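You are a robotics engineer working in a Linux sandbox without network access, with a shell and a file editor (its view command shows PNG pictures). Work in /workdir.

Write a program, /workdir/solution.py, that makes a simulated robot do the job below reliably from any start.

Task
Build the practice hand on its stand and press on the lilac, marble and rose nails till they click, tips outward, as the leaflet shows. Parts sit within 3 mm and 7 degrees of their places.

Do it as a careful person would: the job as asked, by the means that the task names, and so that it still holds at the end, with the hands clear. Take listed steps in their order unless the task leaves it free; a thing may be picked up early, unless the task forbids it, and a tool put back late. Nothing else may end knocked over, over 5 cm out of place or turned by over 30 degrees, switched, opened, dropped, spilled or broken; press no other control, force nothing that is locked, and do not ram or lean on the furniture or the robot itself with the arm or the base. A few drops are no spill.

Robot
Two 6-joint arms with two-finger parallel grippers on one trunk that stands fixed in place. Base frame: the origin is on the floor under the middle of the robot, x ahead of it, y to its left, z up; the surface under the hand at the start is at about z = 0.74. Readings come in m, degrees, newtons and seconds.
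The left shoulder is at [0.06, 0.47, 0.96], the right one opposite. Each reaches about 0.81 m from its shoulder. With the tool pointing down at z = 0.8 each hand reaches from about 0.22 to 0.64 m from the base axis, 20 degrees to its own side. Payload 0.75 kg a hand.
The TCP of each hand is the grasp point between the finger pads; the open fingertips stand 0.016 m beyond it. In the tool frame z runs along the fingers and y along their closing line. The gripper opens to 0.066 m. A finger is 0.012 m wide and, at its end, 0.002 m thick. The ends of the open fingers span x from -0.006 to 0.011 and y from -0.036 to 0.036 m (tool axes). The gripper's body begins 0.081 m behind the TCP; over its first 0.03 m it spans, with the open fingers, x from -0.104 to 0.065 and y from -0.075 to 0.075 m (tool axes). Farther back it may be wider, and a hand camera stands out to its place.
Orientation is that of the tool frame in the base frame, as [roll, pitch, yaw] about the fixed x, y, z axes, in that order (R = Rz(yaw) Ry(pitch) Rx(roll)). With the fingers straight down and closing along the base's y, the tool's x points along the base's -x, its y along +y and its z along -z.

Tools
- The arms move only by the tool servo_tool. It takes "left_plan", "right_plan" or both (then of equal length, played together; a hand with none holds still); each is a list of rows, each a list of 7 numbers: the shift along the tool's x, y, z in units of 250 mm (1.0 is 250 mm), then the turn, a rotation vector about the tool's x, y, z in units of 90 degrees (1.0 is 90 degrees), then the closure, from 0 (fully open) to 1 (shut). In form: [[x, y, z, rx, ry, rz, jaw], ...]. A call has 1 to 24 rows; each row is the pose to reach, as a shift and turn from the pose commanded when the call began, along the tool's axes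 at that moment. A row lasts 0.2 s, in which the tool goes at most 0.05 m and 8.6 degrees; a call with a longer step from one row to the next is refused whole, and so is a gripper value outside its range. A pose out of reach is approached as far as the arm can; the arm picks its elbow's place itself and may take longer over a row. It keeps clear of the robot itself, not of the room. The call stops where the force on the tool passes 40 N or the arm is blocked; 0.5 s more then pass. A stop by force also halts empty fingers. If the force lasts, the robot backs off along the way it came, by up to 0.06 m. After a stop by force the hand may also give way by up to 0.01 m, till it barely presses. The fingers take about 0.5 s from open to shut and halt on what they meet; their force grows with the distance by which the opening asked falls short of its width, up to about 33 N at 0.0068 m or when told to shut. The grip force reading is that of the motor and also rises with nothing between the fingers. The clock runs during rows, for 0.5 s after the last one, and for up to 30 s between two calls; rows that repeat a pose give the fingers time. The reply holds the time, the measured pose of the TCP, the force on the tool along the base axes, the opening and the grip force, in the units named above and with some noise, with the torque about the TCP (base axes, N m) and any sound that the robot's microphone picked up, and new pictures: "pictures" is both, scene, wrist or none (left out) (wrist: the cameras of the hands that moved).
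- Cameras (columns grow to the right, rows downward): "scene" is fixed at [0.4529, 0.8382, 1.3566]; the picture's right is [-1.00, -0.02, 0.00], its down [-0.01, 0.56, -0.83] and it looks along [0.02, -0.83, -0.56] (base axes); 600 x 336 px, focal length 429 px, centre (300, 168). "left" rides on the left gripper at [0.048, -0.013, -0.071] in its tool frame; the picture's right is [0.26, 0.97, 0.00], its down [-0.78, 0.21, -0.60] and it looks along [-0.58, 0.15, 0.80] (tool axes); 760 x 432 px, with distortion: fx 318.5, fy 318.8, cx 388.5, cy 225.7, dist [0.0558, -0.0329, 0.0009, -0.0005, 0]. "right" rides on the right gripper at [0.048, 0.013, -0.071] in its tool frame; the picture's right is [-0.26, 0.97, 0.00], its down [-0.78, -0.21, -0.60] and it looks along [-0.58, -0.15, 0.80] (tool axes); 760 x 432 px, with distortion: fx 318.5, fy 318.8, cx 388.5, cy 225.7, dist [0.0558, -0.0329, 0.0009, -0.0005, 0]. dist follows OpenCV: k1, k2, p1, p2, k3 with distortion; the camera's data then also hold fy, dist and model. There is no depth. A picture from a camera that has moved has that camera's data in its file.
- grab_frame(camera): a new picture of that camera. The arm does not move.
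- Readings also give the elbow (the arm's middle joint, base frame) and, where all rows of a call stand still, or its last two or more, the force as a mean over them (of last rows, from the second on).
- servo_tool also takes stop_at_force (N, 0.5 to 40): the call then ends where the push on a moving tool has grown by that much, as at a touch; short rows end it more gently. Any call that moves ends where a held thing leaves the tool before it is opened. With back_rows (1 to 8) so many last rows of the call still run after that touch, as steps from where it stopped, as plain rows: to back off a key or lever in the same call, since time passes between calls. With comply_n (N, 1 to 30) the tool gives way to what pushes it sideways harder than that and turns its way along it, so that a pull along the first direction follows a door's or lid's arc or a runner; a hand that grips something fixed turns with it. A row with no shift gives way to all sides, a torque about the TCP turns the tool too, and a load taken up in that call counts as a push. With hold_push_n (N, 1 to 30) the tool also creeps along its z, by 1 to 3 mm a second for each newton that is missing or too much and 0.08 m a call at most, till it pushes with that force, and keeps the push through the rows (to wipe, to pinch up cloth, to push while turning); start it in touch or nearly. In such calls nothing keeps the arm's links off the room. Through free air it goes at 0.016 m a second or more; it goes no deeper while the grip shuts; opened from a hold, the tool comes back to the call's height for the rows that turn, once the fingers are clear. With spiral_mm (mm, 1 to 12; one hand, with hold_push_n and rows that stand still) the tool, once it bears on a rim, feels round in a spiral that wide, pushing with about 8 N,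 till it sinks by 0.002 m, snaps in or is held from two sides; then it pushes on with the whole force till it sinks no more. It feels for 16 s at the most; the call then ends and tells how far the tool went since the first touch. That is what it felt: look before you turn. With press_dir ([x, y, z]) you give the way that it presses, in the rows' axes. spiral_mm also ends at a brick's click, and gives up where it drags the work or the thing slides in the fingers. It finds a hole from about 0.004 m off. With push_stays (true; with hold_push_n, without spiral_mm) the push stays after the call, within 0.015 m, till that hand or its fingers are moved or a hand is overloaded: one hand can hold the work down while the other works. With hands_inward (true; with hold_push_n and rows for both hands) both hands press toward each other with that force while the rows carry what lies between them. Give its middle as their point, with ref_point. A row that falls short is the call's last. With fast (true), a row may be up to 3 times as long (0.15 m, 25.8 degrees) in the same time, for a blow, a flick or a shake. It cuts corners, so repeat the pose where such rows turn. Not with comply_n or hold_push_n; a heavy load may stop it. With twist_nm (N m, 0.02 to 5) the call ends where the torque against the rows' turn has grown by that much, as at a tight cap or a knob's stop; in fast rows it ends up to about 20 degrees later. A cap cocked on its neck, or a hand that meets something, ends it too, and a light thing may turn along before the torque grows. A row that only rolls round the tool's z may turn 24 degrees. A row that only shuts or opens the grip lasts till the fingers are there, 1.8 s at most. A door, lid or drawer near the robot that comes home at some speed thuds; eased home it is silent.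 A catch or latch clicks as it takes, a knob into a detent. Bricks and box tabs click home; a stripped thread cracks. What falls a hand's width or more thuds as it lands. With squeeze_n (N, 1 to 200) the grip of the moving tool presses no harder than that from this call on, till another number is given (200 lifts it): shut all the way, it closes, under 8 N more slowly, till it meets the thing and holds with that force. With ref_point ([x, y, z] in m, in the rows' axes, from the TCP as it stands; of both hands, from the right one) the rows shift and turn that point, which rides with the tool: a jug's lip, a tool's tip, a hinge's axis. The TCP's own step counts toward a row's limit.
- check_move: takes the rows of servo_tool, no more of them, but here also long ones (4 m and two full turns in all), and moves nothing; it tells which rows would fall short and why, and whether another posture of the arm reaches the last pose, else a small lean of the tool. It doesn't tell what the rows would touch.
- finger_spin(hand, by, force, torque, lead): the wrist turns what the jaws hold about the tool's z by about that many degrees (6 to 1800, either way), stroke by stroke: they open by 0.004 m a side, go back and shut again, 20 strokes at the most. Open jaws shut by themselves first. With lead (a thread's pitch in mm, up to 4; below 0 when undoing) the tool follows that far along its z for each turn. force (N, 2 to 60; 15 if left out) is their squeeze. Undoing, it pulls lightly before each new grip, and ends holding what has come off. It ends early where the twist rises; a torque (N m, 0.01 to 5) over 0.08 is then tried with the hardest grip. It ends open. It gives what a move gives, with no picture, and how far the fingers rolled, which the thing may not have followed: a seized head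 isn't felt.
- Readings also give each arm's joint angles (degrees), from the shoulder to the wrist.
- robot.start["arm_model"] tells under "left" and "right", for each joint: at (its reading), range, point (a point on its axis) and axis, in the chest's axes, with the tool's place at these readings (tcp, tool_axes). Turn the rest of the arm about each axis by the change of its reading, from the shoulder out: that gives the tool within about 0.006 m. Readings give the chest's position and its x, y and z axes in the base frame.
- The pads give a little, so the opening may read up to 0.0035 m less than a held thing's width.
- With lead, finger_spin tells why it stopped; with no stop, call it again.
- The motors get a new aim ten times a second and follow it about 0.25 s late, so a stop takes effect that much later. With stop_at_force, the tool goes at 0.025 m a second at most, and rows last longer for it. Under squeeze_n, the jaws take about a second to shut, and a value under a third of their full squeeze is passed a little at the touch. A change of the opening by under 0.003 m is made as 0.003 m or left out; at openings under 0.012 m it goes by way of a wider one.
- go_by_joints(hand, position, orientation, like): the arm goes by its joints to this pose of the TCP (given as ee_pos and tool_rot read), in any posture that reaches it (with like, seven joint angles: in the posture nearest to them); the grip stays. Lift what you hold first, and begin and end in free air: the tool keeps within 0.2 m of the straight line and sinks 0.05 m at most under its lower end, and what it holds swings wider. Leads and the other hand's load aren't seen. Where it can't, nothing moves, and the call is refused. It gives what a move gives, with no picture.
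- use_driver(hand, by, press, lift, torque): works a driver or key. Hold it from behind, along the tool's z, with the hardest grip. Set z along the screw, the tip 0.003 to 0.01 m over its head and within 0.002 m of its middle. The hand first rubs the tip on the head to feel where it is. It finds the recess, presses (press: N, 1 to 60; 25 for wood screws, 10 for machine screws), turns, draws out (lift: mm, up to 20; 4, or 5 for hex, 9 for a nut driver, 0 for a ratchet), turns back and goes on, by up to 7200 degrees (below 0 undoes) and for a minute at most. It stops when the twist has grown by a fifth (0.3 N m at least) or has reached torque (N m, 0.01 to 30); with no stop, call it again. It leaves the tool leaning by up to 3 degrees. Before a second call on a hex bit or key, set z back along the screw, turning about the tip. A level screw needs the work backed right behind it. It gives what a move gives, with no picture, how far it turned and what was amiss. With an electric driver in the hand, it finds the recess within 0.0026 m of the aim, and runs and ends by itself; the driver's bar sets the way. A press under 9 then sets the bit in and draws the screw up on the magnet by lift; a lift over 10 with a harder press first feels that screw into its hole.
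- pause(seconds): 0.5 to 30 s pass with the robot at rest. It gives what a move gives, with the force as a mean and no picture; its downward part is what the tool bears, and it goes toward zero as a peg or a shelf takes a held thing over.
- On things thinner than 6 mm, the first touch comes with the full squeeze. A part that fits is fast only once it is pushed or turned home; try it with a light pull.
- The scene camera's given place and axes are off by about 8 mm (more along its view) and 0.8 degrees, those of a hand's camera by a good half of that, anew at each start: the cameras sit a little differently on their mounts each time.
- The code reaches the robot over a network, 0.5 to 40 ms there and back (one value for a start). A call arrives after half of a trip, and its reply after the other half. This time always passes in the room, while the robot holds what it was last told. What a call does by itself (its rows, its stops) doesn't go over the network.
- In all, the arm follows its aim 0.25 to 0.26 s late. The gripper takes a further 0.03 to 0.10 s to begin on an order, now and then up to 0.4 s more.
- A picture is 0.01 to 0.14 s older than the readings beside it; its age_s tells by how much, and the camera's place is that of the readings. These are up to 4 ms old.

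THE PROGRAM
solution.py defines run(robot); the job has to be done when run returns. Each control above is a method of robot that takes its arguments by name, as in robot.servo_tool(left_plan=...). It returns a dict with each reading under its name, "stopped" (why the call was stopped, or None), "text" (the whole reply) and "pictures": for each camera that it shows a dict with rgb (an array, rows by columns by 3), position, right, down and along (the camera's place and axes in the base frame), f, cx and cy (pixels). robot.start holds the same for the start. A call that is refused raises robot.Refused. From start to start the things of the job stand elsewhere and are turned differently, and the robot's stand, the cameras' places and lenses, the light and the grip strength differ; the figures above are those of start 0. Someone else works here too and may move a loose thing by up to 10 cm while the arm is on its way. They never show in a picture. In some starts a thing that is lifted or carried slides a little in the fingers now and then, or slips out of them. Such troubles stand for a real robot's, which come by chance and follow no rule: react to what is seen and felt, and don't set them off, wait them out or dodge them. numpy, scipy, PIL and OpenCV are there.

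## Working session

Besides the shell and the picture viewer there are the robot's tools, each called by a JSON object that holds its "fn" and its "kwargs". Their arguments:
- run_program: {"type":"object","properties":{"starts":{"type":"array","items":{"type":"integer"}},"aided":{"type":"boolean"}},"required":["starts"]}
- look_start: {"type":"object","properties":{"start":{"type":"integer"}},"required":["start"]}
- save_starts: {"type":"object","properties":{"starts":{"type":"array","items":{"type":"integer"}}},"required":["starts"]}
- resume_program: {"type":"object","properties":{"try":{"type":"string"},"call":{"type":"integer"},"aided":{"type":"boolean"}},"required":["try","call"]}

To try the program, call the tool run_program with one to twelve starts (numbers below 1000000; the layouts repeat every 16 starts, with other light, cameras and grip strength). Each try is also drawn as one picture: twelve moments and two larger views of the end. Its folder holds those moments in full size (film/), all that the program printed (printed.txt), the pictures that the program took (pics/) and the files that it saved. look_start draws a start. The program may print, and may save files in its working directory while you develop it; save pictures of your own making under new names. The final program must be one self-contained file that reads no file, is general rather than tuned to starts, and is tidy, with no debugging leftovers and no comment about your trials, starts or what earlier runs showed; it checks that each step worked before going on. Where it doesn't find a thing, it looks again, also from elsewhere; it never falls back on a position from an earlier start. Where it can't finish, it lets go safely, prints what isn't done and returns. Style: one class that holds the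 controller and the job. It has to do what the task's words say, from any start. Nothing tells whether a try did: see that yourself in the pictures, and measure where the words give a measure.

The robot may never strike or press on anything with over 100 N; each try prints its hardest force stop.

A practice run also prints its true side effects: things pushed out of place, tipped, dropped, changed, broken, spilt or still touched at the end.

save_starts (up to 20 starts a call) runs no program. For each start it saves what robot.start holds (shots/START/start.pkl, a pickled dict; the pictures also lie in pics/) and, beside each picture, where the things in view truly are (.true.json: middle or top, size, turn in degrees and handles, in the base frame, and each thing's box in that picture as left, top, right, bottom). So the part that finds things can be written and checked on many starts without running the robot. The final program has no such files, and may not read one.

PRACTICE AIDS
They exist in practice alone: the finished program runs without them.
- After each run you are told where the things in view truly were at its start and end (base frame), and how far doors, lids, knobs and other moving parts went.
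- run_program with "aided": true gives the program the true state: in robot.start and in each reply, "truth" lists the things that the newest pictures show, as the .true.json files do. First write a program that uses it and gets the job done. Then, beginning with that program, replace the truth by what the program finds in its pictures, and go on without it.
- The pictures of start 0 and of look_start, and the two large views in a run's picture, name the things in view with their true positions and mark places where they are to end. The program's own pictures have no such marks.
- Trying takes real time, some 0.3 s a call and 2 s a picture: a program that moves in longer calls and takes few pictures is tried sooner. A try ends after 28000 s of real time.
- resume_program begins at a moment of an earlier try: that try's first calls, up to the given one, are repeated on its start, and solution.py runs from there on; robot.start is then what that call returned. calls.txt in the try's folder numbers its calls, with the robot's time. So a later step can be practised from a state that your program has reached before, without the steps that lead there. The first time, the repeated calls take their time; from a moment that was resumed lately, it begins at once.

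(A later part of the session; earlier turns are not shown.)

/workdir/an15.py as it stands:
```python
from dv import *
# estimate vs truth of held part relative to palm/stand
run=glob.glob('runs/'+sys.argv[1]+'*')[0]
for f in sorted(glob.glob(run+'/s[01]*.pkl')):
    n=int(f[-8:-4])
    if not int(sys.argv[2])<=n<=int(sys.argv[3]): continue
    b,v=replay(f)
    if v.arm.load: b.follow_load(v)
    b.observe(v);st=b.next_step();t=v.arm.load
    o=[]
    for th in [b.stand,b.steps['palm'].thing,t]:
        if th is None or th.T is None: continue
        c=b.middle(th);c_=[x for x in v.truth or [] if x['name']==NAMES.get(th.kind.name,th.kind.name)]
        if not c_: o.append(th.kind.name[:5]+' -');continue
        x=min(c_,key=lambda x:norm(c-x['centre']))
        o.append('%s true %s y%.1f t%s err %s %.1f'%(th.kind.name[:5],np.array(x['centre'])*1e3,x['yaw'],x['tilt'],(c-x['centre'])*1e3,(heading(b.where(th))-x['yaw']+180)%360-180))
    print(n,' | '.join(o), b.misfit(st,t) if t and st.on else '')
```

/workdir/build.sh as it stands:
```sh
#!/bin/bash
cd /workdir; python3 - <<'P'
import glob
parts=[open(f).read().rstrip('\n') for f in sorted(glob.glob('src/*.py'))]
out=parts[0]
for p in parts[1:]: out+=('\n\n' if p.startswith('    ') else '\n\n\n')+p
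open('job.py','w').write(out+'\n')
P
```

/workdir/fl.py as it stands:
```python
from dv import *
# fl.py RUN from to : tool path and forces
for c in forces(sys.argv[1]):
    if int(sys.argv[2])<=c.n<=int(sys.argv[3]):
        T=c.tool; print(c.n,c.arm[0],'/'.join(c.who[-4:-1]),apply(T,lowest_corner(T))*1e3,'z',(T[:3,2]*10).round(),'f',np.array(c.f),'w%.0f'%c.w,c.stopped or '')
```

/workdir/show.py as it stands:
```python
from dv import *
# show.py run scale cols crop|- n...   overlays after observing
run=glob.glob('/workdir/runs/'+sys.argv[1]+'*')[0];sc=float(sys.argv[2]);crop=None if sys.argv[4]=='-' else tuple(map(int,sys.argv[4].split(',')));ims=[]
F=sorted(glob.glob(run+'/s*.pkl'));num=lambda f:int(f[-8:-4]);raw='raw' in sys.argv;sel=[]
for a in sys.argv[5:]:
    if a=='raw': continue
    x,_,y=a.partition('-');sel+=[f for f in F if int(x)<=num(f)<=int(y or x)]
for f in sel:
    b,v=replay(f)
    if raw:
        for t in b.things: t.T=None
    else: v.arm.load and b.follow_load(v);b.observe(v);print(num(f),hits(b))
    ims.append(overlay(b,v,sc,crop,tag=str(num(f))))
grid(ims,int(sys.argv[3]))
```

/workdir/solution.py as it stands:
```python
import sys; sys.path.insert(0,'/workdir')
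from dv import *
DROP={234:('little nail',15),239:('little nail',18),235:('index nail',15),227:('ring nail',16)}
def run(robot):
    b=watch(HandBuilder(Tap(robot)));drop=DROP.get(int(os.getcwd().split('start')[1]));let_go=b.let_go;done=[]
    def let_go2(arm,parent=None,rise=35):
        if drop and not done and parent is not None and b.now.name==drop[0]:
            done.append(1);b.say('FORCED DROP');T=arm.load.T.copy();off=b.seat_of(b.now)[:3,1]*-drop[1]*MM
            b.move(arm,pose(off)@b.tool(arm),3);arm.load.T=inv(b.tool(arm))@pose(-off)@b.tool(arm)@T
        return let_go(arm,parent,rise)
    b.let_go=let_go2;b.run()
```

```bash
cd /workdir && awk '/== little nail failures 0/{p=1} p{print} /lilac nail is not where/{if(p)exit}' runs/104_start226/log.txt | sed 's/ stan:.*| off/ | off/; s/ crad:.*| off/ | off/' | grep -v "look . [a-z]*:" | cut -c1-150 | awk '/press_on/{q=1} q' | head -75; cat an9.py | head -20
```

```text
 720 1623s press_on
 723 1638s   look l | off [ 1.9 -1.1  1.6  0.1 -0.   0.3]
 723 1638s hold_palm
 726 1645s   look r | off [ 1.8 -1.5  1.8  0.4 -0.1  0.5]
 730 1653s   press r [-0.4  0.4  0.6] [7.2 6.4 1.6]
 731 1657s   press r [-0.4  0.2  0.3] [10.1 12.4  6.2]
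 732 1660s   press r [-0.9 -1.5 -0.1] [ 7.2  8.5 11.5]
 733 1663s   press r [-0.9 -1.6 -0.4] [-4.9 -3.7 16.3]
 734 1666s   press r [-0.9 -1.6 -0.8] [ 5.6  7.7 25.9]
 738 1675s   look l | off [ 1.9 -1.4  1.8  0.7 -0.2  0. ]
 741 1684s   press l [-4.6  2.9 -3. ] [-4.5  4.8  0. ]
 742 1687s   press l [-3.9  2.7 -6.7] [-3.7  2.3  0.2]
 743 1690s   press l [-2.6  2.  -7.4] [-1.8 -0.5  3.7]
 744 1693s   press l [-2.2  2.1 -7.7] [-7.4  7.7  8.5]
 745 1696s   press l [-1.8  1.9 -7.9] [-7.2  5.3 18.3]
 746 1699s   press l [-1.9  1.9 -8. ] [-7.1  4.4 24.4]
 747 1702s    >> stopped in row 5 (left hand): the force on the tool passed its limit at 42 N (the readings are from after the stop); the commanded po
 747 1702s   !! in press the left hand was stopped
 747 1702s recover
 750 1704s review
 755 1713s   look l | off [ 1.9 -1.5  1.8  0.7 -0.2  0. ]
 755 1713s == little nail failures 1
 779 1808s   press l [-0.9  0.7 -1.8] [0.8 1.1 0.2]
 780 1809s   press l [-2.7  2.3 -6.9] [-1.2  2.4  1. ]
 781 1810s   press l [ -4.6   2.2 -12.8] [-2.2  1.3  0.4]
 781 1810s   !! in fetch the left hand finds nothing to press on
 781 1810s recover
 783 1812s review
 787 1819s == little nail failures 2
 790 1844s   !! in fetch the lilac nail is not where it was
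from dv import *
import sys
def wrap(a): return (a+180)%360-180
def rel(tr,p):
    if not tr: return None
    ns=[t for t in tr if 'nail' in t['name'] and norm(np.array(t['centre'])-p)<0.012]
    if not ns: return None
    n=ns[0];fs=[t for t in tr if ('finger' in t['name'] or 'thumb' in t['name']) and 'board' not in t['name'] and t['centre'][2]>0.77]
    def side(f):
        d=np.array(n['centre'][:2])-f['centre'][:2];a=np.radians(f['yaw']);return abs(d@[np.cos(a),np.sin(a)])
    fs=[f for f in fs if side(f)<0.006]
    if not fs: return None
    f=min(fs,key=side);return wrap(n['yaw']-f['yaw'])
for run in sorted(glob.glob('runs/%s*'%sys.argv[1])):
    F=forces(run[5:]);pics=sorted(int(p[-8:-4]) for p in glob.glob(run+'/s0*.pkl')+glob.glob(run+'/s1*.pkl'))
    G=[]
    for c in F:
        if 'press_on' in c.who and 'bear_down' in c.who and 'hold_palm' not in c.who:
            if G and c.n-G[-1][-1].n==1: G[-1].append(c)
            else: G.append([c])
```

```bash
cd /workdir && python fl.py 104_start226 736 751; python show.py 104_start226 1.2 4 200,60,540,380 723 738 752 755; python an15.py 104_start226 715 757 | sed 's/.*| lilac/lilac/' | cut -c1-120; awk '$1>=755 && $1<=781' runs/104_start226/log.txt | grep -v " look " | cut -c1-120; awk '$1>=755 && $1<=779' runs/104_start226/log.txt | grep " look " | sed 's/ stan:.*shor/ shor/; s/ crad:.*shor/ shor/' | cut -c1-130
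```

```text
736 l <lambda>/install/press_on [428.7 151.  804. ] z [ 4. -1. -9.] f [ 0.4 -1.8 -1.3] w0 
737 l install/press_on/move [426.7 151.8 788.9] z [ 4. -1. -9.] f [-1.9  1.7 -1. ] w0 
738 l install/press_on/look [426.8 151.7 789. ] z [ 4. -1. -9.] f [-1.2  1.  -0.5] w0 
739 l install/press_on/settle [427.  151.3 784.8] z [ 4. -2. -9.] f [-2.3  1.5 -1.1] w0 
740 l install/press_on/move [429.8 150.7 783.9] z [ 4. -1. -9.] f [ 2.7 -3.7 -0.2] w0 
741 l install/press_on/bear_down [426.4 151.8 781.5] z [ 4. -1. -9.] f [-4.5  4.8  0. ] w0 
742 l install/press_on/bear_down [427.  151.5 777.8] z [ 4. -1. -9.] f [-3.7  2.3  0.2] w0 
743 l install/press_on/bear_down [428.4 150.9 777.1] z [ 4. -1. -9.] f [-1.8 -0.5  3.7] w0 
744 l install/press_on/bear_down [428.8 150.9 776.8] z [ 4. -1. -9.] f [-7.4  7.7  8.5] w0 
745 l install/press_on/bear_down [429.1 150.8 776.6] z [ 4. -1. -9.] f [-7.2  5.3 18.3] w0 
746 l install/press_on/bear_down [429.1 150.8 776.6] z [ 4. -1. -9.] f [-7.1  4.4 24.4] w0 
747 l install/press_on/bear_down [430.8 149.9 778.5] z [ 4. -1. -9.] f [-0.8  1.9 -0.1] w0 stopped in row 5 (left hand): the force on the tool passed its limit at 42 N (the readings are from after the stop); the commanded pose is now the measured one
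748 l build/attempt/recover [430.9 150.  778.6] z [ 4. -1. -9.] f [ 3.5 -4.6 -3.9] w0 
749 l recover/rise/move [433.3 147.8 816. ] z [ 4. -2. -9.] f [ 3.6 -3.  -0.3] w0 
750 r build/attempt/recover [505.7  88.6 848.5] z [ 3.  7. -7.] f [12.6 12.2 -2.4] w0 
751 r inspect/park/travel [ 358.4 -224.9  904.1] z [  1.   2. -10.] f [ 6.7  4.6 -1.6] w0 
723 stan:0.75/0.3 crad:0.62/0.4 palm:0.85/0.6 long:0.67/0.5 marb:0.86/1.0 medi:0.78/0.6 marb:0.88/0.9 medi:0.65/0.5 lila:0.79/1.0 shor:0.81/0.5 lila:0.82/0.8 thum:0.86/0.3 rose:0.87/1.0
738 stan:0.87/0.2 crad:0.73/0.3 palm:0.62/0.7 shor:0.78/0.5 lila:0.84/0.6
755 stan:0.86/0.6 crad:0.63/0.5 palm:0.81/0.6 long:0.83/0.6 marb:0.88/0.9 medi:0.73/0.6 marb:0.81/0.8 medi:0.73/0.6 lila:0.85/0.5 shor:0.86/0.5 lila:0.00/0.7 thum:0.70/0.7
720 stand true [508.  95. 759.] y-92.0 t0 err [-1.  -6.   0.2] -1.0 | palm true [536.  99. 776.] y-93.0 t0 err [-1.4 -7.
723 stand true [508.  95. 759.] y-92.0 t0 err [-1.1 -6.   0.2] -0.9 | palm true [536.  99. 776.] y-93.0 t0 err [-1.5 -7.
726 stand true [508.  95. 759.] y-92.0 t0 err [-1.2 -5.8  0.2] -1.0 | palm true [536.  99. 776.] y-93.0 t0 err [-1.7 -7.
738 stand true [508.  95. 759.] y-92.0 t0 err [-1.3 -6.3  0.2] -0.7 | palm true [535.  98. 777.] y-92.0 t2 err [-0.7 -6.
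755 stand true [508.  95. 759.] y-92.0 t0 err [-0.9 -6.3  0.2] -1.0 | palm true [536.  99. 776.] y-92.0 t0 err [-1.4 -7.
757 stand true [508.  95. 759.] y-92.0 t0 err [-0.7 -6.3  0.2] -1.0 | palm true [536.  99. 776.] y-92.0 t0 err [-1.2 -7.
 755 1713s == little nail failures 1
 779 1808s   press l [-0.9  0.7 -1.8] [0.8 1.1 0.2]
 780 1809s   press l [-2.7  2.3 -6.9] [-1.2  2.4  1. ]
 781 1810s   press l [ -4.6   2.2 -12.8] [-2.2  1.3  0.4]
 781 1810s   !! in fetch the left hand finds nothing to press on
 781 1810s recover
 755 1713s   look l shor:0.86/0.5 lila:0.00/0.7 thum:0.70/0.7  | off [ 1.9 -1.5  1.8  0.7 -0.2  0. ]
 757 1719s   look l shor:0.86/0.7 
 759 1724s   look l shor:0.87/0.7 thum:0.75/0.7 lila:0.83/1.0 rose:0.88/1.0 
 761 1728s   look l shor:0.84/0.7 lila:0.65/0.5 
 763 1732s   look l shor:0.84/0.5 thum:0.73/0.7 lila:0.84/1.0 
 766 1737s   look l shor:0.87/0.7 thum:0.74/0.5 lila:0.84/0.3 
 770 1798s   look l shor:0.86/0.5 thum:0.85/0.4 lila:0.85/0.5 
```

View /workdir/v/a.png

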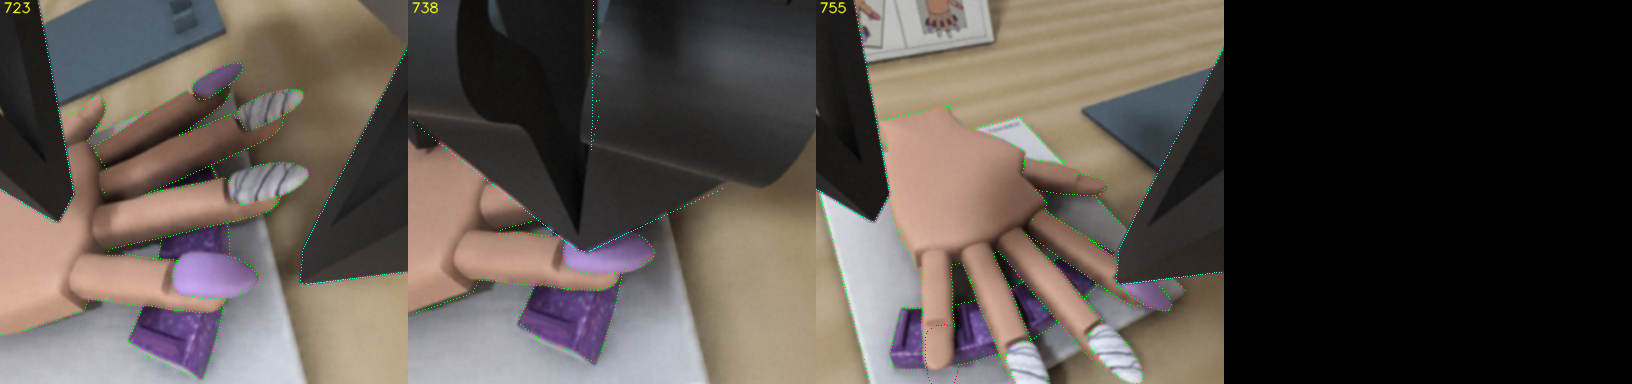

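```bash
cd /workdir && ./build.sh && cp job.py solution.py && python -c "import ast;ast.parse(open('solution.py').read())" && wc solution.py && diff -rq src src_v17; grep -n "truth\|open(\|imwrite\|pickle" solution.py | head
```

```text
  2379  15771 126511 solution.py
```

{"fn": "run_program", "kwargs": {"starts": [256,257,258,259,260,261,262,263,264,266,268,270], "aided": false}}

```text
start 256: the program ran to its end; ended at 1411 s after 735 calls; force stops 0; side effects: none; picture: runs/105_start256/film.png
truly, at the start (base frame, m): hand stand middle [0.452, 0.057, 0.759], turned -85.0 degrees; purple cradle bar middle [0.325, 0.247, 0.756], turned 74.0 degrees; practice palm middle [0.491, 0.302, 0.758], turned -57.0 degrees; long practice finger middle [0.432, -0.09, 0.754], turned -90.0 degrees; practice thumb middle [0.446, -0.13, 0.755], turned -90.0 degrees; medium practice finger middle [0.437, -0.17, 0.754], turned -90.0 degrees; short practice finger middle [0.445, -0.21, 0.754], turned -90.0 degrees; medium practice finger middle [0.402, -0.284, 0.748], turned 91.0 degrees; marble nail middle [0.322, -0.09, 0.76], turned -90.0 degrees; lilac nail middle [0.322, -0.13, 0.76], turned -90.0 degrees; lilac nail middle [0.322, -0.25, 0.76], turned -90.0 degrees; finger board middle [0.395, -0.17, 0.749], turned -90.0 degrees; palm board middle [0.416, 0.277, 0.743], turned -89.0 degrees
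truly, at the end (base frame, m): hand stand middle [0.453, 0.057, 0.759], turned -85.0 degrees; purple cradle bar middle [0.386, 0.061, 0.76], turned -85.0 degrees; practice palm middle [0.479, 0.064, 0.776], turned -85.0 degrees; long practice finger middle [0.383, 0.045, 0.775], turned -78.0 degrees; practice thumb middle [0.455, 0.005, 0.775], turned -33.0 degrees; medium practice finger middle [0.397, 0.019, 0.775], turned -64.0 degrees; short practice finger middle [0.398, 0.101, 0.775], turned -107.0 degrees; medium practice finger middle [0.385, 0.075, 0.775], turned -92.0 degrees; marble nail middle [0.338, 0.035, 0.78], turned -77.0 degrees; lilac nail middle [0.359, 0.001, 0.78], turned -62.0 degrees; rose nail middle [0.437, -0.023, 0.78], turned -33.0 degrees; marble nail middle [0.344, 0.076, 0.78], turned -93.0 degrees; lilac nail middle [0.365, 0.111, 0.781], turned -104.0 degrees; palm board middle [0.416, 0.277, 0.743], turned -89.0 degrees; finger board middle [0.395, -0.17, 0.749], turned -90.0 degrees
The hand is built and all five nails have clicked.

start 257: the program ran to its end; ended at 1560 s after 792 calls; force stops 0; side effects: none; picture: runs/105_start257/film.png
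truly, at the start (base frame, m): hand stand middle [0.483, 0.049, 0.759], turned -92.0 degrees; purple cradle bar middle [0.336, 0.3, 0.755], turned -45.0 degrees; practice palm middle [0.515, 0.258, 0.758], turned -154.0 degrees; long practice finger middle [0.585, -0.119, 0.748], turned 170.0 degrees; practice thumb middle [0.496, -0.13, 0.755], turned -90.0 degrees; medium practice finger middle [0.487, -0.17, 0.754], turned -90.0 degrees; short practice finger middle [0.495, -0.21, 0.754], turned -90.0 degrees; medium practice finger middle [0.47, -0.302, 0.748], turned 121.0 degrees; marble nail middle [0.372, -0.09, 0.76], turned -90.0 degrees; lilac nail middle [0.372, -0.13, 0.76], turned -90.0 degrees; rose nail middle [0.372, -0.17, 0.76], turned -90.0 degrees; marble nail middle [0.372, -0.21, 0.76], turned -90.0 degrees; lilac nail middle [0.372, -0.25, 0.76], turned -90.0 degrees; finger board middle [0.445, -0.17, 0.749], turned -90.0 degrees; palm board middle [0.46, 0.275, 0.743], turned -90.0 degrees
truly, at the end (base frame, m): hand stand middle [0.483, 0.049, 0.759], turned -92.0 degrees; purple cradle bar middle [0.417, 0.061, 0.76], turned -92.0 degrees; practice palm middle [0.51, 0.053, 0.776], turned -92.0 degrees; long practice finger middle [0.412, 0.048, 0.775], turned -86.0 degrees; practice thumb middle [0.479, -0.002, 0.775], turned -40.0 degrees; medium practice finger middle [0.422, 0.02, 0.775], turned -72.0 degrees; short practice finger middle [0.434, 0.1, 0.775], turned -113.0 degrees; medium practice finger middle [0.419, 0.076, 0.775], turned -100.0 degrees; marble nail middle [0.365, 0.045, 0.78], turned -87.0 degrees; lilac nail middle [0.382, 0.007, 0.78], turned -73.0 degrees; rose nail middle [0.457, -0.028, 0.78], turned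 -41.0 degrees; marble nail middle [0.377, 0.083, 0.78], turned -99.0 degrees; lilac nail middle [0.402, 0.113, 0.781], turned -113.0 degrees; palm board middle [0.46, 0.275, 0.743], turned -90.0 degrees; finger board middle [0.445, -0.17, 0.749], turned -90.0 degrees
The hand is built and all five nails have clicked.

start 258: the program ran to its end; ended at 1773 s after 896 calls; force stops 0; side effects: none; picture: runs/105_start258/film.png
truly, at the start (base frame, m): hand stand middle [0.55, 0.071, 0.759], turned -92.0 degrees; purple cradle bar middle [0.384, 0.28, 0.753], turned -105.0 degrees; practice palm middle [0.539, 0.276, 0.758], turned 76.0 degrees; long practice finger middle [0.517, -0.045, 0.748], turned 148.0 degrees; practice thumb middle [0.546, -0.13, 0.755], turned -90.0 degrees; medium practice finger middle [0.537, -0.17, 0.754], turned -90.0 degrees; short practice finger middle [0.652, -0.221, 0.748], turned 4.0 degrees; medium practice finger middle [0.524, -0.209, 0.754], turned -77.0 degrees; marble nail middle [0.422, -0.09, 0.76], turned -90.0 degrees; lilac nail middle [0.422, -0.13, 0.76], turned -90.0 degrees; rose nail middle [0.422, -0.17, 0.76], turned -90.0 degrees; marble nail middle [0.422, -0.21, 0.76], turned -90.0 degrees; lilac nail middle [0.422, -0.25, 0.76], turned -90.0 degrees; finger board middle [0.495, -0.17, 0.749], turned -90.0 degrees
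truly, at the end (base frame, m): hand stand middle [0.505, 0.094, 0.759], turned -91.0 degrees; purple cradle bar middle [0.44, 0.105, 0.76], turned -92.0 degrees; practice palm middle [0.533, 0.098, 0.776], turned -91.0 degrees; long practice finger middle [0.435, 0.092, 0.775], turned -86.0 degrees; practice thumb middle [0.501, 0.043, 0.775], turned -40.0 degrees; medium practice finger middle [0.445, 0.064, 0.775], turned -71.0 degrees; short practice finger middle [0.454, 0.143, 0.775], turned -110.0 degrees; medium practice finger middle [0.441, 0.12, 0.775], turned -99.0 degrees; marble nail middle [0.388, 0.088, 0.78], turned -81.0 degrees; lilac nail middle [0.406, 0.05, 0.78], turned -71.0 degrees; rose nail middle [0.48, 0.017, 0.78], turned -40.0 degrees; marble nail middle [0.4, 0.126, 0.78], turned -98.0 degrees; lilac nail middle [0.422, 0.155, 0.781], turned -111.0 degrees; palm board middle [0.52, 0.303, 0.743], turned -108.0 degrees; finger board middle [0.495, -0.17, 0.749], turned -90.0 degrees
middle finger: the long finger is not where it was
thumb: the thumb slipped out
The hand is built and all five nails have clicked.

start 259: the program ran to its end; ended at 1875 s after 929 calls; force stops 0; side effects: none; picture: runs/105_start259/film.png
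truly, at the start (base frame, m): hand stand middle [0.476, 0.068, 0.759], turned -87.0 degrees; purple cradle bar middle [0.286, 0.204, 0.754], turned 105.0 degrees; practice palm middle [0.493, 0.277, 0.758], turned -16.0 degrees; long practice finger middle [0.432, -0.09, 0.754], turned -90.0 degrees; practice thumb middle [0.446, -0.13, 0.755], turned -90.0 degrees; medium practice finger middle [0.437, -0.17, 0.754], turned -90.0 degrees; short practice finger middle [0.449, -0.211, 0.754], turned 77.0 degrees; medium practice finger middle [0.433, -0.299, 0.749], turned -53.0 degrees; marble nail middle [0.322, -0.09, 0.76], turned -90.0 degrees; lilac nail middle [0.322, -0.13, 0.76], turned -90.0 degrees; rose nail middle [0.322, -0.17, 0.76], turned -90.0 degrees; marble nail middle [0.322, -0.21, 0.76], turned -90.0 degrees; lilac nail middle [0.322, -0.25, 0.76], turned -90.0 degrees; finger board middle [0.395, -0.17, 0.749], turned -90.0 degrees; palm board middle [0.41, 0.275, 0.743], turned -90.0 degrees; leaflet middle [0.708, 0.04, 0.873], turned -91.0 degrees
truly, at the end (base frame, m): hand stand middle [0.477, 0.068, 0.759], turned -87.0 degrees; purple cradle bar middle [0.41, 0.074, 0.76], turned -87.0 degrees; practice palm middle [0.504, 0.074, 0.776], turned -87.0 degrees; long practice finger middle [0.406, 0.06, 0.775], turned -80.0 degrees; practice thumb middle [0.477, 0.016, 0.775], turned -35.0 degrees; medium practice finger middle [0.42, 0.033, 0.775], turned -66.0 degrees; short practice finger middle [0.424, 0.113, 0.775], turned -108.0 degrees; medium practice finger middle [0.411, 0.088, 0.775], turned -94.0 degrees; marble nail middle [0.36, 0.052, 0.78], turned -80.0 degrees; lilac nail middle [0.382, 0.016, 0.78], turned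 -68.0 degrees; rose nail middle [0.458, -0.011, 0.78], turned -35.0 degrees; marble nail middle [0.369, 0.091, 0.78], turned -94.0 degrees; lilac nail middle [0.391, 0.124, 0.781], turned -111.0 degrees; palm board middle [0.41, 0.275, 0.743], turned -90.0 degrees; finger board middle [0.395, -0.17, 0.749], turned -90.0 degrees
cradle bar: the cradle bar is not where it was
little nail: the little nail did not click
little nail: the little nail does not sit in its place
The hand is built and all five nails have clicked.

start 260: the program ran to its end; ended at 1640 s after 834 calls; force stops 0; side effects: none; picture: runs/105_start260/film.png
truly, at the start (base frame, m): hand stand middle [0.533, 0.052, 0.759], turned -87.0 degrees; purple cradle bar middle [0.383, 0.266, 0.754], turned 125.0 degrees; practice palm middle [0.591, 0.284, 0.758], turned 144.0 degrees; long practice finger middle [0.501, -0.07, 0.754], turned -90.0 degrees; practice thumb middle [0.546, -0.13, 0.755], turned -90.0 degrees; medium practice finger middle [0.627, -0.169, 0.749], turned 83.0 degrees; short practice finger middle [0.545, -0.21, 0.754], turned -90.0 degrees; medium practice finger middle [0.54, -0.302, 0.748], turned -118.0 degrees; marble nail middle [0.422, -0.09, 0.76], turned -90.0 degrees; lilac nail middle [0.422, -0.13, 0.76], turned -90.0 degrees; rose nail middle [0.422, -0.17, 0.76], turned -90.0 degrees; marble nail middle [0.422, -0.21, 0.76], turned -90.0 degrees; lilac nail middle [0.422, -0.25, 0.76], turned -90.0 degrees; finger board middle [0.495, -0.17, 0.749], turned -90.0 degrees; palm board middle [0.511, 0.281, 0.743], turned -87.0 degrees
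truly, at the end (base frame, m): hand stand middle [0.5, 0.101, 0.759], turned -88.0 degrees; purple cradle bar middle [0.434, 0.109, 0.76], turned -88.0 degrees; practice palm middle [0.527, 0.107, 0.776], turned -88.0 degrees; long practice finger middle [0.429, 0.093, 0.775], turned -79.0 degrees; practice thumb middle [0.499, 0.049, 0.775], turned -35.0 degrees; medium practice finger middle [0.434, 0.123, 0.775], turned -95.0 degrees; short practice finger middle [0.447, 0.148, 0.775], turned -108.0 degrees; medium practice finger middle [0.442, 0.068, 0.775], turned -67.0 degrees; marble nail middle [0.383, 0.084, 0.78], turned -73.0 degrees; lilac nail middle [0.403, 0.051, 0.78], turned -68.0 degrees; rose nail middle [0.48, 0.022, 0.78], turned -34.0 degrees; marble nail middle [0.392, 0.127, 0.78], turned -94.0 degrees; lilac nail middle [0.415, 0.158, 0.781], turned -109.0 degrees; palm board middle [0.511, 0.281, 0.743], turned -87.0 degrees; finger board middle [0.495, -0.17, 0.749], turned -90.0 degrees
The hand is built and all five nails have clicked.

start 261: the program ran to its end; ended at 1497 s after 752 calls; force stops 0; side effects: none; picture: runs/105_start261/film.png
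truly, at the start (base frame, m): hand stand middle [0.472, 0.053, 0.759], turned -84.0 degrees; purple cradle bar middle [0.317, 0.277, 0.756], turned -96.0 degrees; practice palm middle [0.453, 0.287, 0.758], turned 58.0 degrees; long practice finger middle [0.398, -0.089, 0.754], turned -88.0 degrees; practice thumb middle [0.532, -0.146, 0.749], turned 133.0 degrees; medium practice finger middle [0.437, -0.17, 0.754], turned -90.0 degrees; short practice finger middle [0.445, -0.21, 0.754], turned -90.0 degrees; medium practice finger middle [0.396, -0.266, 0.754], turned -113.0 degrees; marble nail middle [0.322, -0.09, 0.76], turned -90.0 degrees; lilac nail middle [0.322, -0.13, 0.76], turned -90.0 degrees; rose nail middle [0.322, -0.17, 0.76], turned -90.0 degrees; marble nail middle [0.322, -0.21, 0.76], turned -90.0 degrees; lilac nail middle [0.322, -0.25, 0.76], turned -90.0 degrees; finger board middle [0.395, -0.17, 0.749], turned -90.0 degrees; palm board middle [0.394, 0.268, 0.743], turned -96.0 degrees; leaflet middle [0.748, 0.085, 0.873], turned -105.0 degrees
truly, at the end (base frame, m): hand stand middle [0.472, 0.054, 0.759], turned -84.0 degrees; purple cradle bar middle [0.405, 0.058, 0.76], turned -85.0 degrees; practice palm middle [0.499, 0.061, 0.776], turned -84.0 degrees; long practice finger middle [0.402, 0.044, 0.775], turned -80.0 degrees; practice thumb middle [0.475, 0.001, 0.775], turned -32.0 degrees; medium practice finger middle [0.404, 0.071, 0.775], turned -91.0 degrees; short practice finger middle [0.416, 0.097, 0.775], turned -105.0 degrees; medium practice finger middle [0.417, 0.017, 0.775], turned -65.0 degrees; marble nail middle [0.356, 0.035, 0.78], turned -80.0 degrees; lilac nail middle [0.379, 0.0, 0.78],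 turned -66.0 degrees; rose nail middle [0.457, -0.027, 0.78], turned -32.0 degrees; marble nail middle [0.362, 0.072, 0.78], turned -90.0 degrees; lilac nail middle [0.384, 0.106, 0.781], turned -105.0 degrees; palm board middle [0.394, 0.268, 0.743], turned -96.0 degrees; finger board middle [0.395, -0.17, 0.749], turned -90.0 degrees
The hand is built and all five nails have clicked.

start 262: the program ran to its end; ended at 750 s after 244 calls; force stops 0; side effects: none; picture: runs/105_start262/film.png
truly, at the start (base frame, m): hand stand middle [0.487, 0.004, 0.759], turned -88.0 degrees; purple cradle bar middle [0.325, 0.189, 0.755], turned 63.0 degrees; practice palm middle [0.485, 0.228, 0.758], turned 16.0 degrees; long practice finger middle [0.482, -0.14, 0.754], turned -90.0 degrees; practice thumb middle [0.496, -0.18, 0.755], turned -90.0 degrees; medium practice finger middle [0.487, -0.22, 0.754], turned -90.0 degrees; short practice finger middle [0.495, -0.26, 0.754], turned -90.0 degrees; medium practice finger middle [0.457, -0.32, 0.754], turned -88.0 degrees; marble nail middle [0.372, -0.14, 0.76], turned -90.0 degrees; lilac nail middle [0.372, -0.18, 0.76], turned -90.0 degrees; rose nail middle [0.372, -0.22, 0.76], turned -90.0 degrees; marble nail middle [0.372, -0.26, 0.76], turned -90.0 degrees; lilac nail middle [0.372, -0.3, 0.76], turned -90.0 degrees; finger board middle [0.445, -0.22, 0.749], turned -90.0 degrees; palm board middle [0.449, 0.218, 0.743], turned -90.0 degrees
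truly, at the end (base frame, m): hand stand middle [0.487, 0.004, 0.759], turned -88.0 degrees; purple cradle bar middle [0.325, 0.189, 0.755], turned 63.0 degrees; practice palm middle [0.485, 0.228, 0.758], turned 16.0 degrees; long practice finger middle [0.482, -0.14, 0.754], turned -90.0 degrees; practice thumb middle [0.496, -0.18, 0.755], turned -90.0 degrees; medium practice finger middle [0.487, -0.22, 0.754], turned -90.0 degrees; short practice finger middle [0.495, -0.26, 0.754], turned -90.0 degrees; medium practice finger middle [0.457, -0.32, 0.754], turned -88.0 degrees; marble nail middle [0.372, -0.14, 0.76], turned -90.0 degrees; lilac nail middle [0.372, -0.18, 0.76], turned -90.0 degrees; rose nail middle [0.372, -0.22, 0.76], turned -90.0 degrees; marble nail middle [0.372, -0.26, 0.76], turned -90.0 degrees; lilac nail middle [0.372, -0.3, 0.76], turned -90.0 degrees; palm board middle [0.449, 0.218, 0.743], turned -90.0 degrees; finger board middle [0.445, -0.22, 0.749], turned -90.0 degrees
cradle bar: the stand is not where it was
cradle bar: the stand is not where it was
cradle bar: the stand is not where it was
cradle bar: the stand is not where it was
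cradle bar: the stand is not where it was
cradle bar: the stand is not where it was
cradle bar: the stand is not where it was
cradle bar: the stand is not where it was
cradle bar: the stand is not where it was
cradle bar: the stand is not where it was
cradle bar: the stand is not where it was
cradle bar: the stand is not where it was
the cradle bar could not be put in place
Not done: cradle bar, palm, middle finger, index finger, ring finger, little finger, thumb, middle nail, ring nail, index nail, little nail, thumb nail

start 263: the program ran to its end; ended at 1718 s after 869 calls; force stops 0; side effects: none; picture: runs/105_start263/film.png
truly, at the start (base frame, m): hand stand middle [0.456, 0.076, 0.759], turned -84.0 degrees; purple cradle bar middle [0.347, 0.28, 0.756], turned -87.0 degrees; practice palm middle [0.491, 0.284, 0.758], turned -37.0 degrees; long practice finger middle [0.364, -0.12, 0.754], turned 173.0 degrees; practice thumb middle [0.499, -0.067, 0.754], turned 107.0 degrees; medium practice finger middle [0.437, -0.17, 0.754], turned -90.0 degrees; short practice finger middle [0.445, -0.21, 0.754], turned -90.0 degrees; medium practice finger middle [0.434, -0.31, 0.75], turned -162.0 degrees; marble nail middle [0.322, -0.09, 0.76], turned -90.0 degrees; lilac nail middle [0.322, -0.13, 0.76], turned -90.0 degrees; rose nail middle [0.322, -0.17, 0.76], turned -90.0 degrees; marble nail middle [0.322, -0.21, 0.76], turned -90.0 degrees; lilac nail middle [0.322, -0.25, 0.76], turned -90.0 degrees; finger board middle [0.395, -0.17, 0.749], turned -90.0 degrees; palm board middle [0.425, 0.283, 0.743], turned -87.0 degrees
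truly, at the end (base frame, m): hand stand middle [0.456, 0.076, 0.759], turned -85.0 degrees; purple cradle bar middle [0.389, 0.081, 0.76], turned -85.0 degrees; practice palm middle [0.483, 0.083, 0.776], turned -84.0 degrees; long practice finger middle [0.387, 0.065, 0.775], turned -78.0 degrees; practice thumb middle [0.458, 0.025, 0.775], turned -33.0 degrees; medium practice finger middle [0.389, 0.094, 0.775], turned -92.0 degrees; short practice finger middle [0.4, 0.119, 0.775], turned -104.0 degrees; medium practice finger middle [0.402, 0.039, 0.775], turned -63.0 degrees; marble nail middle [0.341, 0.055, 0.78], turned -81.0 degrees; lilac nail middle [0.364, 0.02, 0.78], turned -63.0 degrees; rose nail middle [0.44, -0.003, 0.78], turned -34.0 degrees; marble nail middle [0.347, 0.095, 0.78], turned -92.0 degrees; lilac nail middle [0.367, 0.128, 0.781], turned -101.0 degrees; palm board middle [0.425, 0.283, 0.743], turned -87.0 degrees; finger board middle [0.395, -0.17, 0.749], turned -90.0 degrees
palm: the palm does not sit in its place
The hand is built and all five nails have clicked.

start 264: the program ran to its end; ended at 1415 s after 738 calls; force stops 0; side effects: none; picture: runs/105_start264/film.png
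truly, at the start (base frame, m): hand stand middle [0.479, 0.049, 0.759], turned -87.0 degrees; purple cradle bar middle [0.317, 0.262, 0.756], turned 88.0 degrees; practice palm middle [0.465, 0.234, 0.758], turned 90.0 degrees; long practice finger middle [0.535, -0.165, 0.748], turned -146.0 degrees; practice thumb middle [0.446, -0.13, 0.755], turned -90.0 degrees; medium practice finger middle [0.437, -0.17, 0.754], turned -90.0 degrees; short practice finger middle [0.445, -0.21, 0.754], turned -90.0 degrees; medium practice finger middle [0.411, -0.292, 0.752], turned 49.0 degrees; marble nail middle [0.322, -0.09, 0.76], turned -90.0 degrees; lilac nail middle [0.322, -0.13, 0.76], turned -90.0 degrees; rose nail middle [0.322, -0.17, 0.76], turned -90.0 degrees; marble nail middle [0.322, -0.21, 0.76], turned -90.0 degrees; lilac nail middle [0.322, -0.25, 0.76], turned -90.0 degrees; palm board middle [0.428, 0.248, 0.743], turned -89.0 degrees; finger board middle [0.395, -0.17, 0.749], turned -90.0 degrees; leaflet middle [0.728, 0.132, 0.873], turned -87.0 degrees
truly, at the end (base frame, m): hand stand middle [0.479, 0.049, 0.759], turned -87.0 degrees; purple cradle bar middle [0.413, 0.055, 0.76], turned -87.0 degrees; practice palm middle [0.506, 0.055, 0.776], turned -87.0 degrees; long practice finger middle [0.409, 0.042, 0.775], turned -81.0 degrees; practice thumb middle [0.478, -0.002, 0.775], turned -37.0 degrees; medium practice finger middle [0.421, 0.015, 0.775], turned -66.0 degrees; short practice finger middle [0.425, 0.095, 0.775], turned -107.0 degrees; medium practice finger middle [0.412, 0.07, 0.775], turned -93.0 degrees; marble nail middle [0.363, 0.035, 0.78], turned -80.0 degrees; lilac nail middle [0.383, -0.002, 0.78], turned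 -67.0 degrees; rose nail middle [0.458, -0.028, 0.78], turned -34.0 degrees; marble nail middle [0.37, 0.072, 0.78], turned -93.0 degrees; lilac nail middle [0.393, 0.105, 0.781], turned -108.0 degrees; palm board middle [0.428, 0.248, 0.743], turned -89.0 degrees; finger board middle [0.395, -0.17, 0.749], turned -90.0 degrees
The hand is built and all five nails have clicked.

start 266: the program ran to its end; ended at 1572 s after 801 calls; force stops 0; side effects: none; picture: runs/105_start266/film.png
truly, at the start (base frame, m): hand stand middle [0.443, 0.072, 0.759], turned -90.0 degrees; purple cradle bar middle [0.283, 0.195, 0.754], turned 81.0 degrees; practice palm middle [0.467, 0.245, 0.758], turned 2.0 degrees; long practice finger middle [0.409, -0.076, 0.754], turned -110.0 degrees; practice thumb middle [0.446, -0.13, 0.755], turned -90.0 degrees; medium practice finger middle [0.44, -0.172, 0.754], turned 93.0 degrees; short practice finger middle [0.445, -0.21, 0.754], turned -90.0 degrees; medium practice finger middle [0.437, -0.25, 0.754], turned -90.0 degrees; marble nail middle [0.322, -0.09, 0.76], turned -90.0 degrees; lilac nail middle [0.322, -0.13, 0.76], turned -90.0 degrees; rose nail middle [0.322, -0.17, 0.76], turned -90.0 degrees; marble nail middle [0.322, -0.21, 0.76], turned -90.0 degrees; lilac nail middle [0.322, -0.25, 0.76], turned -90.0 degrees; finger board middle [0.395, -0.17, 0.749], turned -90.0 degrees; palm board middle [0.41, 0.275, 0.743], turned -90.0 degrees; leaflet middle [0.741, 0.113, 0.873], turned -98.0 degrees
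truly, at the end (base frame, m): hand stand middle [0.443, 0.072, 0.759], turned -90.0 degrees; purple cradle bar middle [0.378, 0.081, 0.76], turned -90.0 degrees; practice palm middle [0.47, 0.076, 0.776], turned -90.0 degrees; long practice finger middle [0.373, 0.067, 0.775], turned -84.0 degrees; practice thumb middle [0.44, 0.019, 0.775], turned -38.0 degrees; medium practice finger middle [0.385, 0.04, 0.775], turned -69.0 degrees; short practice finger middle [0.392, 0.12, 0.775], turned -110.0 degrees; medium practice finger middle [0.378, 0.095, 0.775], turned -96.0 degrees; marble nail middle [0.326, 0.062, 0.78], turned -84.0 degrees; lilac nail middle [0.346, 0.025, 0.78], turned -68.0 degrees; rose nail middle [0.42, -0.007, 0.78], turned -38.0 degrees; marble nail middle [0.337, 0.1, 0.78], turned -96.0 degrees; lilac nail middle [0.361, 0.132, 0.781], turned -110.0 degrees; palm board middle [0.41, 0.275, 0.743], turned -90.0 degrees; finger board middle [0.395, -0.17, 0.749], turned -90.0 degrees
cradle bar: the cradle bar does not sit in its place
The hand is built and all five nails have clicked.

start 268: the program ran to its end; ended at 1629 s after 818 calls; force stops 0; side effects: none; picture: runs/105_start268/film.png
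truly, at the start (base frame, m): hand stand middle [0.522, 0.018, 0.759], turned 86.0 degrees; purple cradle bar middle [0.352, 0.161, 0.756], turned 8.0 degrees; practice palm middle [0.508, 0.237, 0.758], turned -86.0 degrees; long practice finger middle [0.411, -0.179, 0.754], turned -1.0 degrees; practice thumb middle [0.541, -0.145, 0.755], turned -123.0 degrees; medium practice finger middle [0.487, -0.22, 0.754], turned -90.0 degrees; short practice finger middle [0.495, -0.26, 0.754], turned -90.0 degrees; medium practice finger middle [0.442, -0.357, 0.748], turned 71.0 degrees; marble nail middle [0.372, -0.14, 0.76], turned -90.0 degrees; lilac nail middle [0.372, -0.18, 0.76], turned -90.0 degrees; rose nail middle [0.372, -0.22, 0.76], turned -90.0 degrees; marble nail middle [0.372, -0.26, 0.76], turned -90.0 degrees; lilac nail middle [0.372, -0.3, 0.76], turned -90.0 degrees; finger board middle [0.445, -0.22, 0.749], turned -90.0 degrees; palm board middle [0.441, 0.219, 0.743], turned -87.0 degrees
truly, at the end (base frame, m): hand stand middle [0.37, -0.023, 0.759], turned 89.0 degrees; purple cradle bar middle [0.437, -0.034, 0.76], turned 89.0 degrees; practice palm middle [0.343, -0.026, 0.776], turned 88.0 degrees; long practice finger middle [0.441, -0.02, 0.775], turned 96.0 degrees; practice thumb middle [0.374, 0.029, 0.775], turned 142.0 degrees; medium practice finger middle [0.431, 0.008, 0.775], turned 110.0 degrees; short practice finger middle [0.42, -0.073, 0.775], turned 67.0 degrees; medium practice finger middle [0.435, -0.049, 0.775], turned 82.0 degrees; marble nail middle [0.488, -0.015, 0.78], turned 99.0 degrees; lilac nail middle [0.451, -0.086, 0.781], turned 66.0 degrees; rose nail middle [0.394, 0.055, 0.78], turned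 142.0 degrees; marble nail middle [0.476, -0.054, 0.78], turned 83.0 degrees; lilac nail middle [0.47, 0.022, 0.78], turned 111.0 degrees; palm board middle [0.441, 0.219, 0.743], turned -87.0 degrees; finger board middle [0.445, -0.22, 0.749], turned -90.0 degrees
middle nail: the middle nail does not sit in its place
The hand is built and all five nails have clicked.

start 270: the program ran to its end; ended at 1557 s after 814 calls; force stops 0; side effects: none; picture: runs/105_start270/film.png
truly, at the start (base frame, m): hand stand middle [0.509, 0.003, 0.759], turned -85.0 degrees; purple cradle bar middle [0.326, 0.15, 0.755], turned 72.0 degrees; practice palm middle [0.484, 0.202, 0.758], turned -149.0 degrees; long practice finger middle [0.482, -0.14, 0.754], turned -90.0 degrees; practice thumb middle [0.447, -0.2, 0.755], turned -126.0 degrees; medium practice finger middle [0.58, -0.19, 0.748], turned 178.0 degrees; short practice finger middle [0.495, -0.26, 0.754], turned -90.0 degrees; medium practice finger middle [0.487, -0.3, 0.754], turned -90.0 degrees; marble nail middle [0.372, -0.14, 0.76], turned -90.0 degrees; lilac nail middle [0.372, -0.18, 0.76], turned -90.0 degrees; rose nail middle [0.372, -0.22, 0.76], turned -90.0 degrees; marble nail middle [0.372, -0.26, 0.76], turned -90.0 degrees; lilac nail middle [0.372, -0.3, 0.76], turned -90.0 degrees; palm board middle [0.438, 0.224, 0.743], turned -105.0 degrees; finger board middle [0.445, -0.22, 0.749], turned -90.0 degrees
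truly, at the end (base frame, m): hand stand middle [0.465, 0.028, 0.759], turned -83.0 degrees; purple cradle bar middle [0.398, 0.03, 0.76], turned -84.0 degrees; practice palm middle [0.491, 0.035, 0.776], turned -83.0 degrees; long practice finger middle [0.395, 0.016, 0.775], turned -77.0 degrees; practice thumb middle [0.468, -0.024, 0.775], turned -32.0 degrees; medium practice finger middle [0.397, 0.046, 0.775], turned -93.0 degrees; short practice finger middle [0.407, 0.071, 0.775], turned -104.0 degrees; medium practice finger middle [0.41, -0.01, 0.775], turned -63.0 degrees; marble nail middle [0.349, 0.006, 0.78], turned -79.0 degrees; lilac nail middle [0.373, -0.029, 0.78], turned -65.0 degrees; rose nail middle [0.45, -0.052, 0.78], turned -30.0 degrees; marble nail middle [0.355, 0.048, 0.78], turned -90.0 degrees; lilac nail middle [0.374, 0.079, 0.781], turned -104.0 degrees; palm board middle [0.435, 0.23, 0.743], turned -104.0 degrees; finger board middle [0.445, -0.22, 0.749], turned -90.0 degrees
The hand is built and all five nails have clicked.
```

```bash
cd /workdir && cp solution.py solution_v17.py && grep -n "is not where it was" src/*.py && head -c 2500 runs/105_start262/calls.txt && ls runs/105_start262/pics | head -50 | tr '\n' ' '
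```

```text
src/g_handle.py:118:            raise Setback(f'the {thing.kind.name} is not where it was')
src/h_job.py:133:            raise Setback('the stand is not where it was')
src/h_job.py:153:            raise Setback(f'the {step.on.name} is not where it was')
1 5.2 s servo_tool
2 7.3 s servo_tool
3 12.1 s servo_tool
4 12.8 s servo_tool
5 19.3 s servo_tool
6 22.5 s servo_tool
7 23.3 s servo_tool
8 27.8 s servo_tool
9 30.4 s servo_tool
10 31.1 s servo_tool
11 37.2 s servo_tool
12 37.9 s servo_tool
13 44.0 s servo_tool
14 45.5 s servo_tool
15 46.3 s servo_tool
16 52.1 s servo_tool
17 57.2 s servo_tool
18 57.9 s servo_tool
19 60.9 s servo_tool
20 64.0 s servo_tool
21 64.8 s servo_tool
22 66.6 s servo_tool
23 69.0 s servo_tool
24 69.7 s servo_tool
25 74.1 s servo_tool
26 74.9 s servo_tool
27 80.1 s servo_tool
28 82.0 s servo_tool
29 82.8 s servo_tool
30 88.6 s servo_tool
31 96.4 s servo_tool
32 98.3 s servo_tool
33 99.1 s servo_tool
34 104.3 s servo_tool
35 107.0 s servo_tool
36 107.8 s servo_tool
37 111.5 s servo_tool
38 112.2 s servo_tool
39 117.8 s servo_tool
40 118.5 s servo_tool
41 122.1 s servo_tool
42 122.9 s servo_tool
43 126.8 s servo_tool
44 127.6 s servo_tool
45 133.9 s servo_tool
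46 135.5 s servo_tool
47 140.3 s servo_tool
48 141.0 s servo_tool
49 149.2 s servo_tool
50 153.8 s servo_tool
51 155.8 s servo_tool
52 156.5 s servo_tool
53 161.6 s servo_tool
54 164.4 s servo_tool
55 165.1 s servo_tool
56 169.9 s servo_tool
57 170.6 s servo_tool
58 177.2 s servo_tool
59 177.9 s servo_tool
60 182.6 s servo_tool
61 183.3 s servo_tool
62 187.7 s servo_tool
63 188.4 s servo_tool
64 194.9 s servo_tool
65 196.4 s servo_tool
66 201.3 s servo_tool
67 202.0 s servo_tool
68 210.1 s servo_tool
69 214.7 s servo_tool
70 216.7 s servo_tool
71 217.4 s servo_tool
72 222.5 s servo_tool
73 225.4 s servo_tool
74 226.1 s servo_tool
75 230.6 s servo_tool
76 231.3 s servo_tool
77 237.6 s servo_tool
78 238.3 s servo_tool
79 241.8 s servo_tool
80 242.6 s servo_tool
81 245.8 s servo_tool
82 246.6 s servo_tool
83 252.5 s servo_tool
84 254.0 s servo_tool
85 258.8 s servo_tool
86 259.5 s servo_tool
87 267.3 s servo_tool
88 271.9 s servo_tool
89 273.9 s servo_tool
90 274.6 s servo_tool
91 279.6 s servo_tool
92 282.4 s servo_tool
93 283.1 s servo_tool
94 287.7 s servo_tool
95 288.4 s servo_tool
96 294.7 s servo_tool
97 295.4 s servo_tool
98 299.0 s servo_tool
99 299.8 s servo_tool
100 303.1 s servo_tool
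101 303.8 s servo_tool
102 309.7 s servo_tool
103 311.3 s servo_tool
104 316.1 s servo_tool
105 316.8 s servo_tool
106 324.7 s servo_tool
107 329.4 s servo_tool
108 331.1 s servo_tool
109 331.8 s servo_tool
110 336.9 s servo_tool
111 339.7 s servo_tool
112 340.4 s servo_tool
113 344.8 s servo_tool
114 345.6 s servo_tool
115 351.3 s servo_too000_left.json 000_left.png 000_right.json 000_right.png 000_scene.json 000_scene.png 006_right.json 006_right.png 010_right.json 010_right.png 014_right.json 014_right.png 017_right.json 017_right.png 021_right.json 021_right.png 026_left.json 026_left.png 030_left.json 030_left.png 033_left.json 033_left.png 036_left.json 036_left.png 041_left.json 041_left.png 047_left.json 047_left.png 051_left.json 051_left.png 054_left.json 054_left.png 057_left.json 057_left.png 059_left.json 059_left.png 062_left.json 062_left.png 067_right.json 067_right.png 073_left.json 073_left.png 077_left.json 077_left.png 079_left.json 079_left.png 082_left.json 082_left.png 085_left.json 085_left.png 
```

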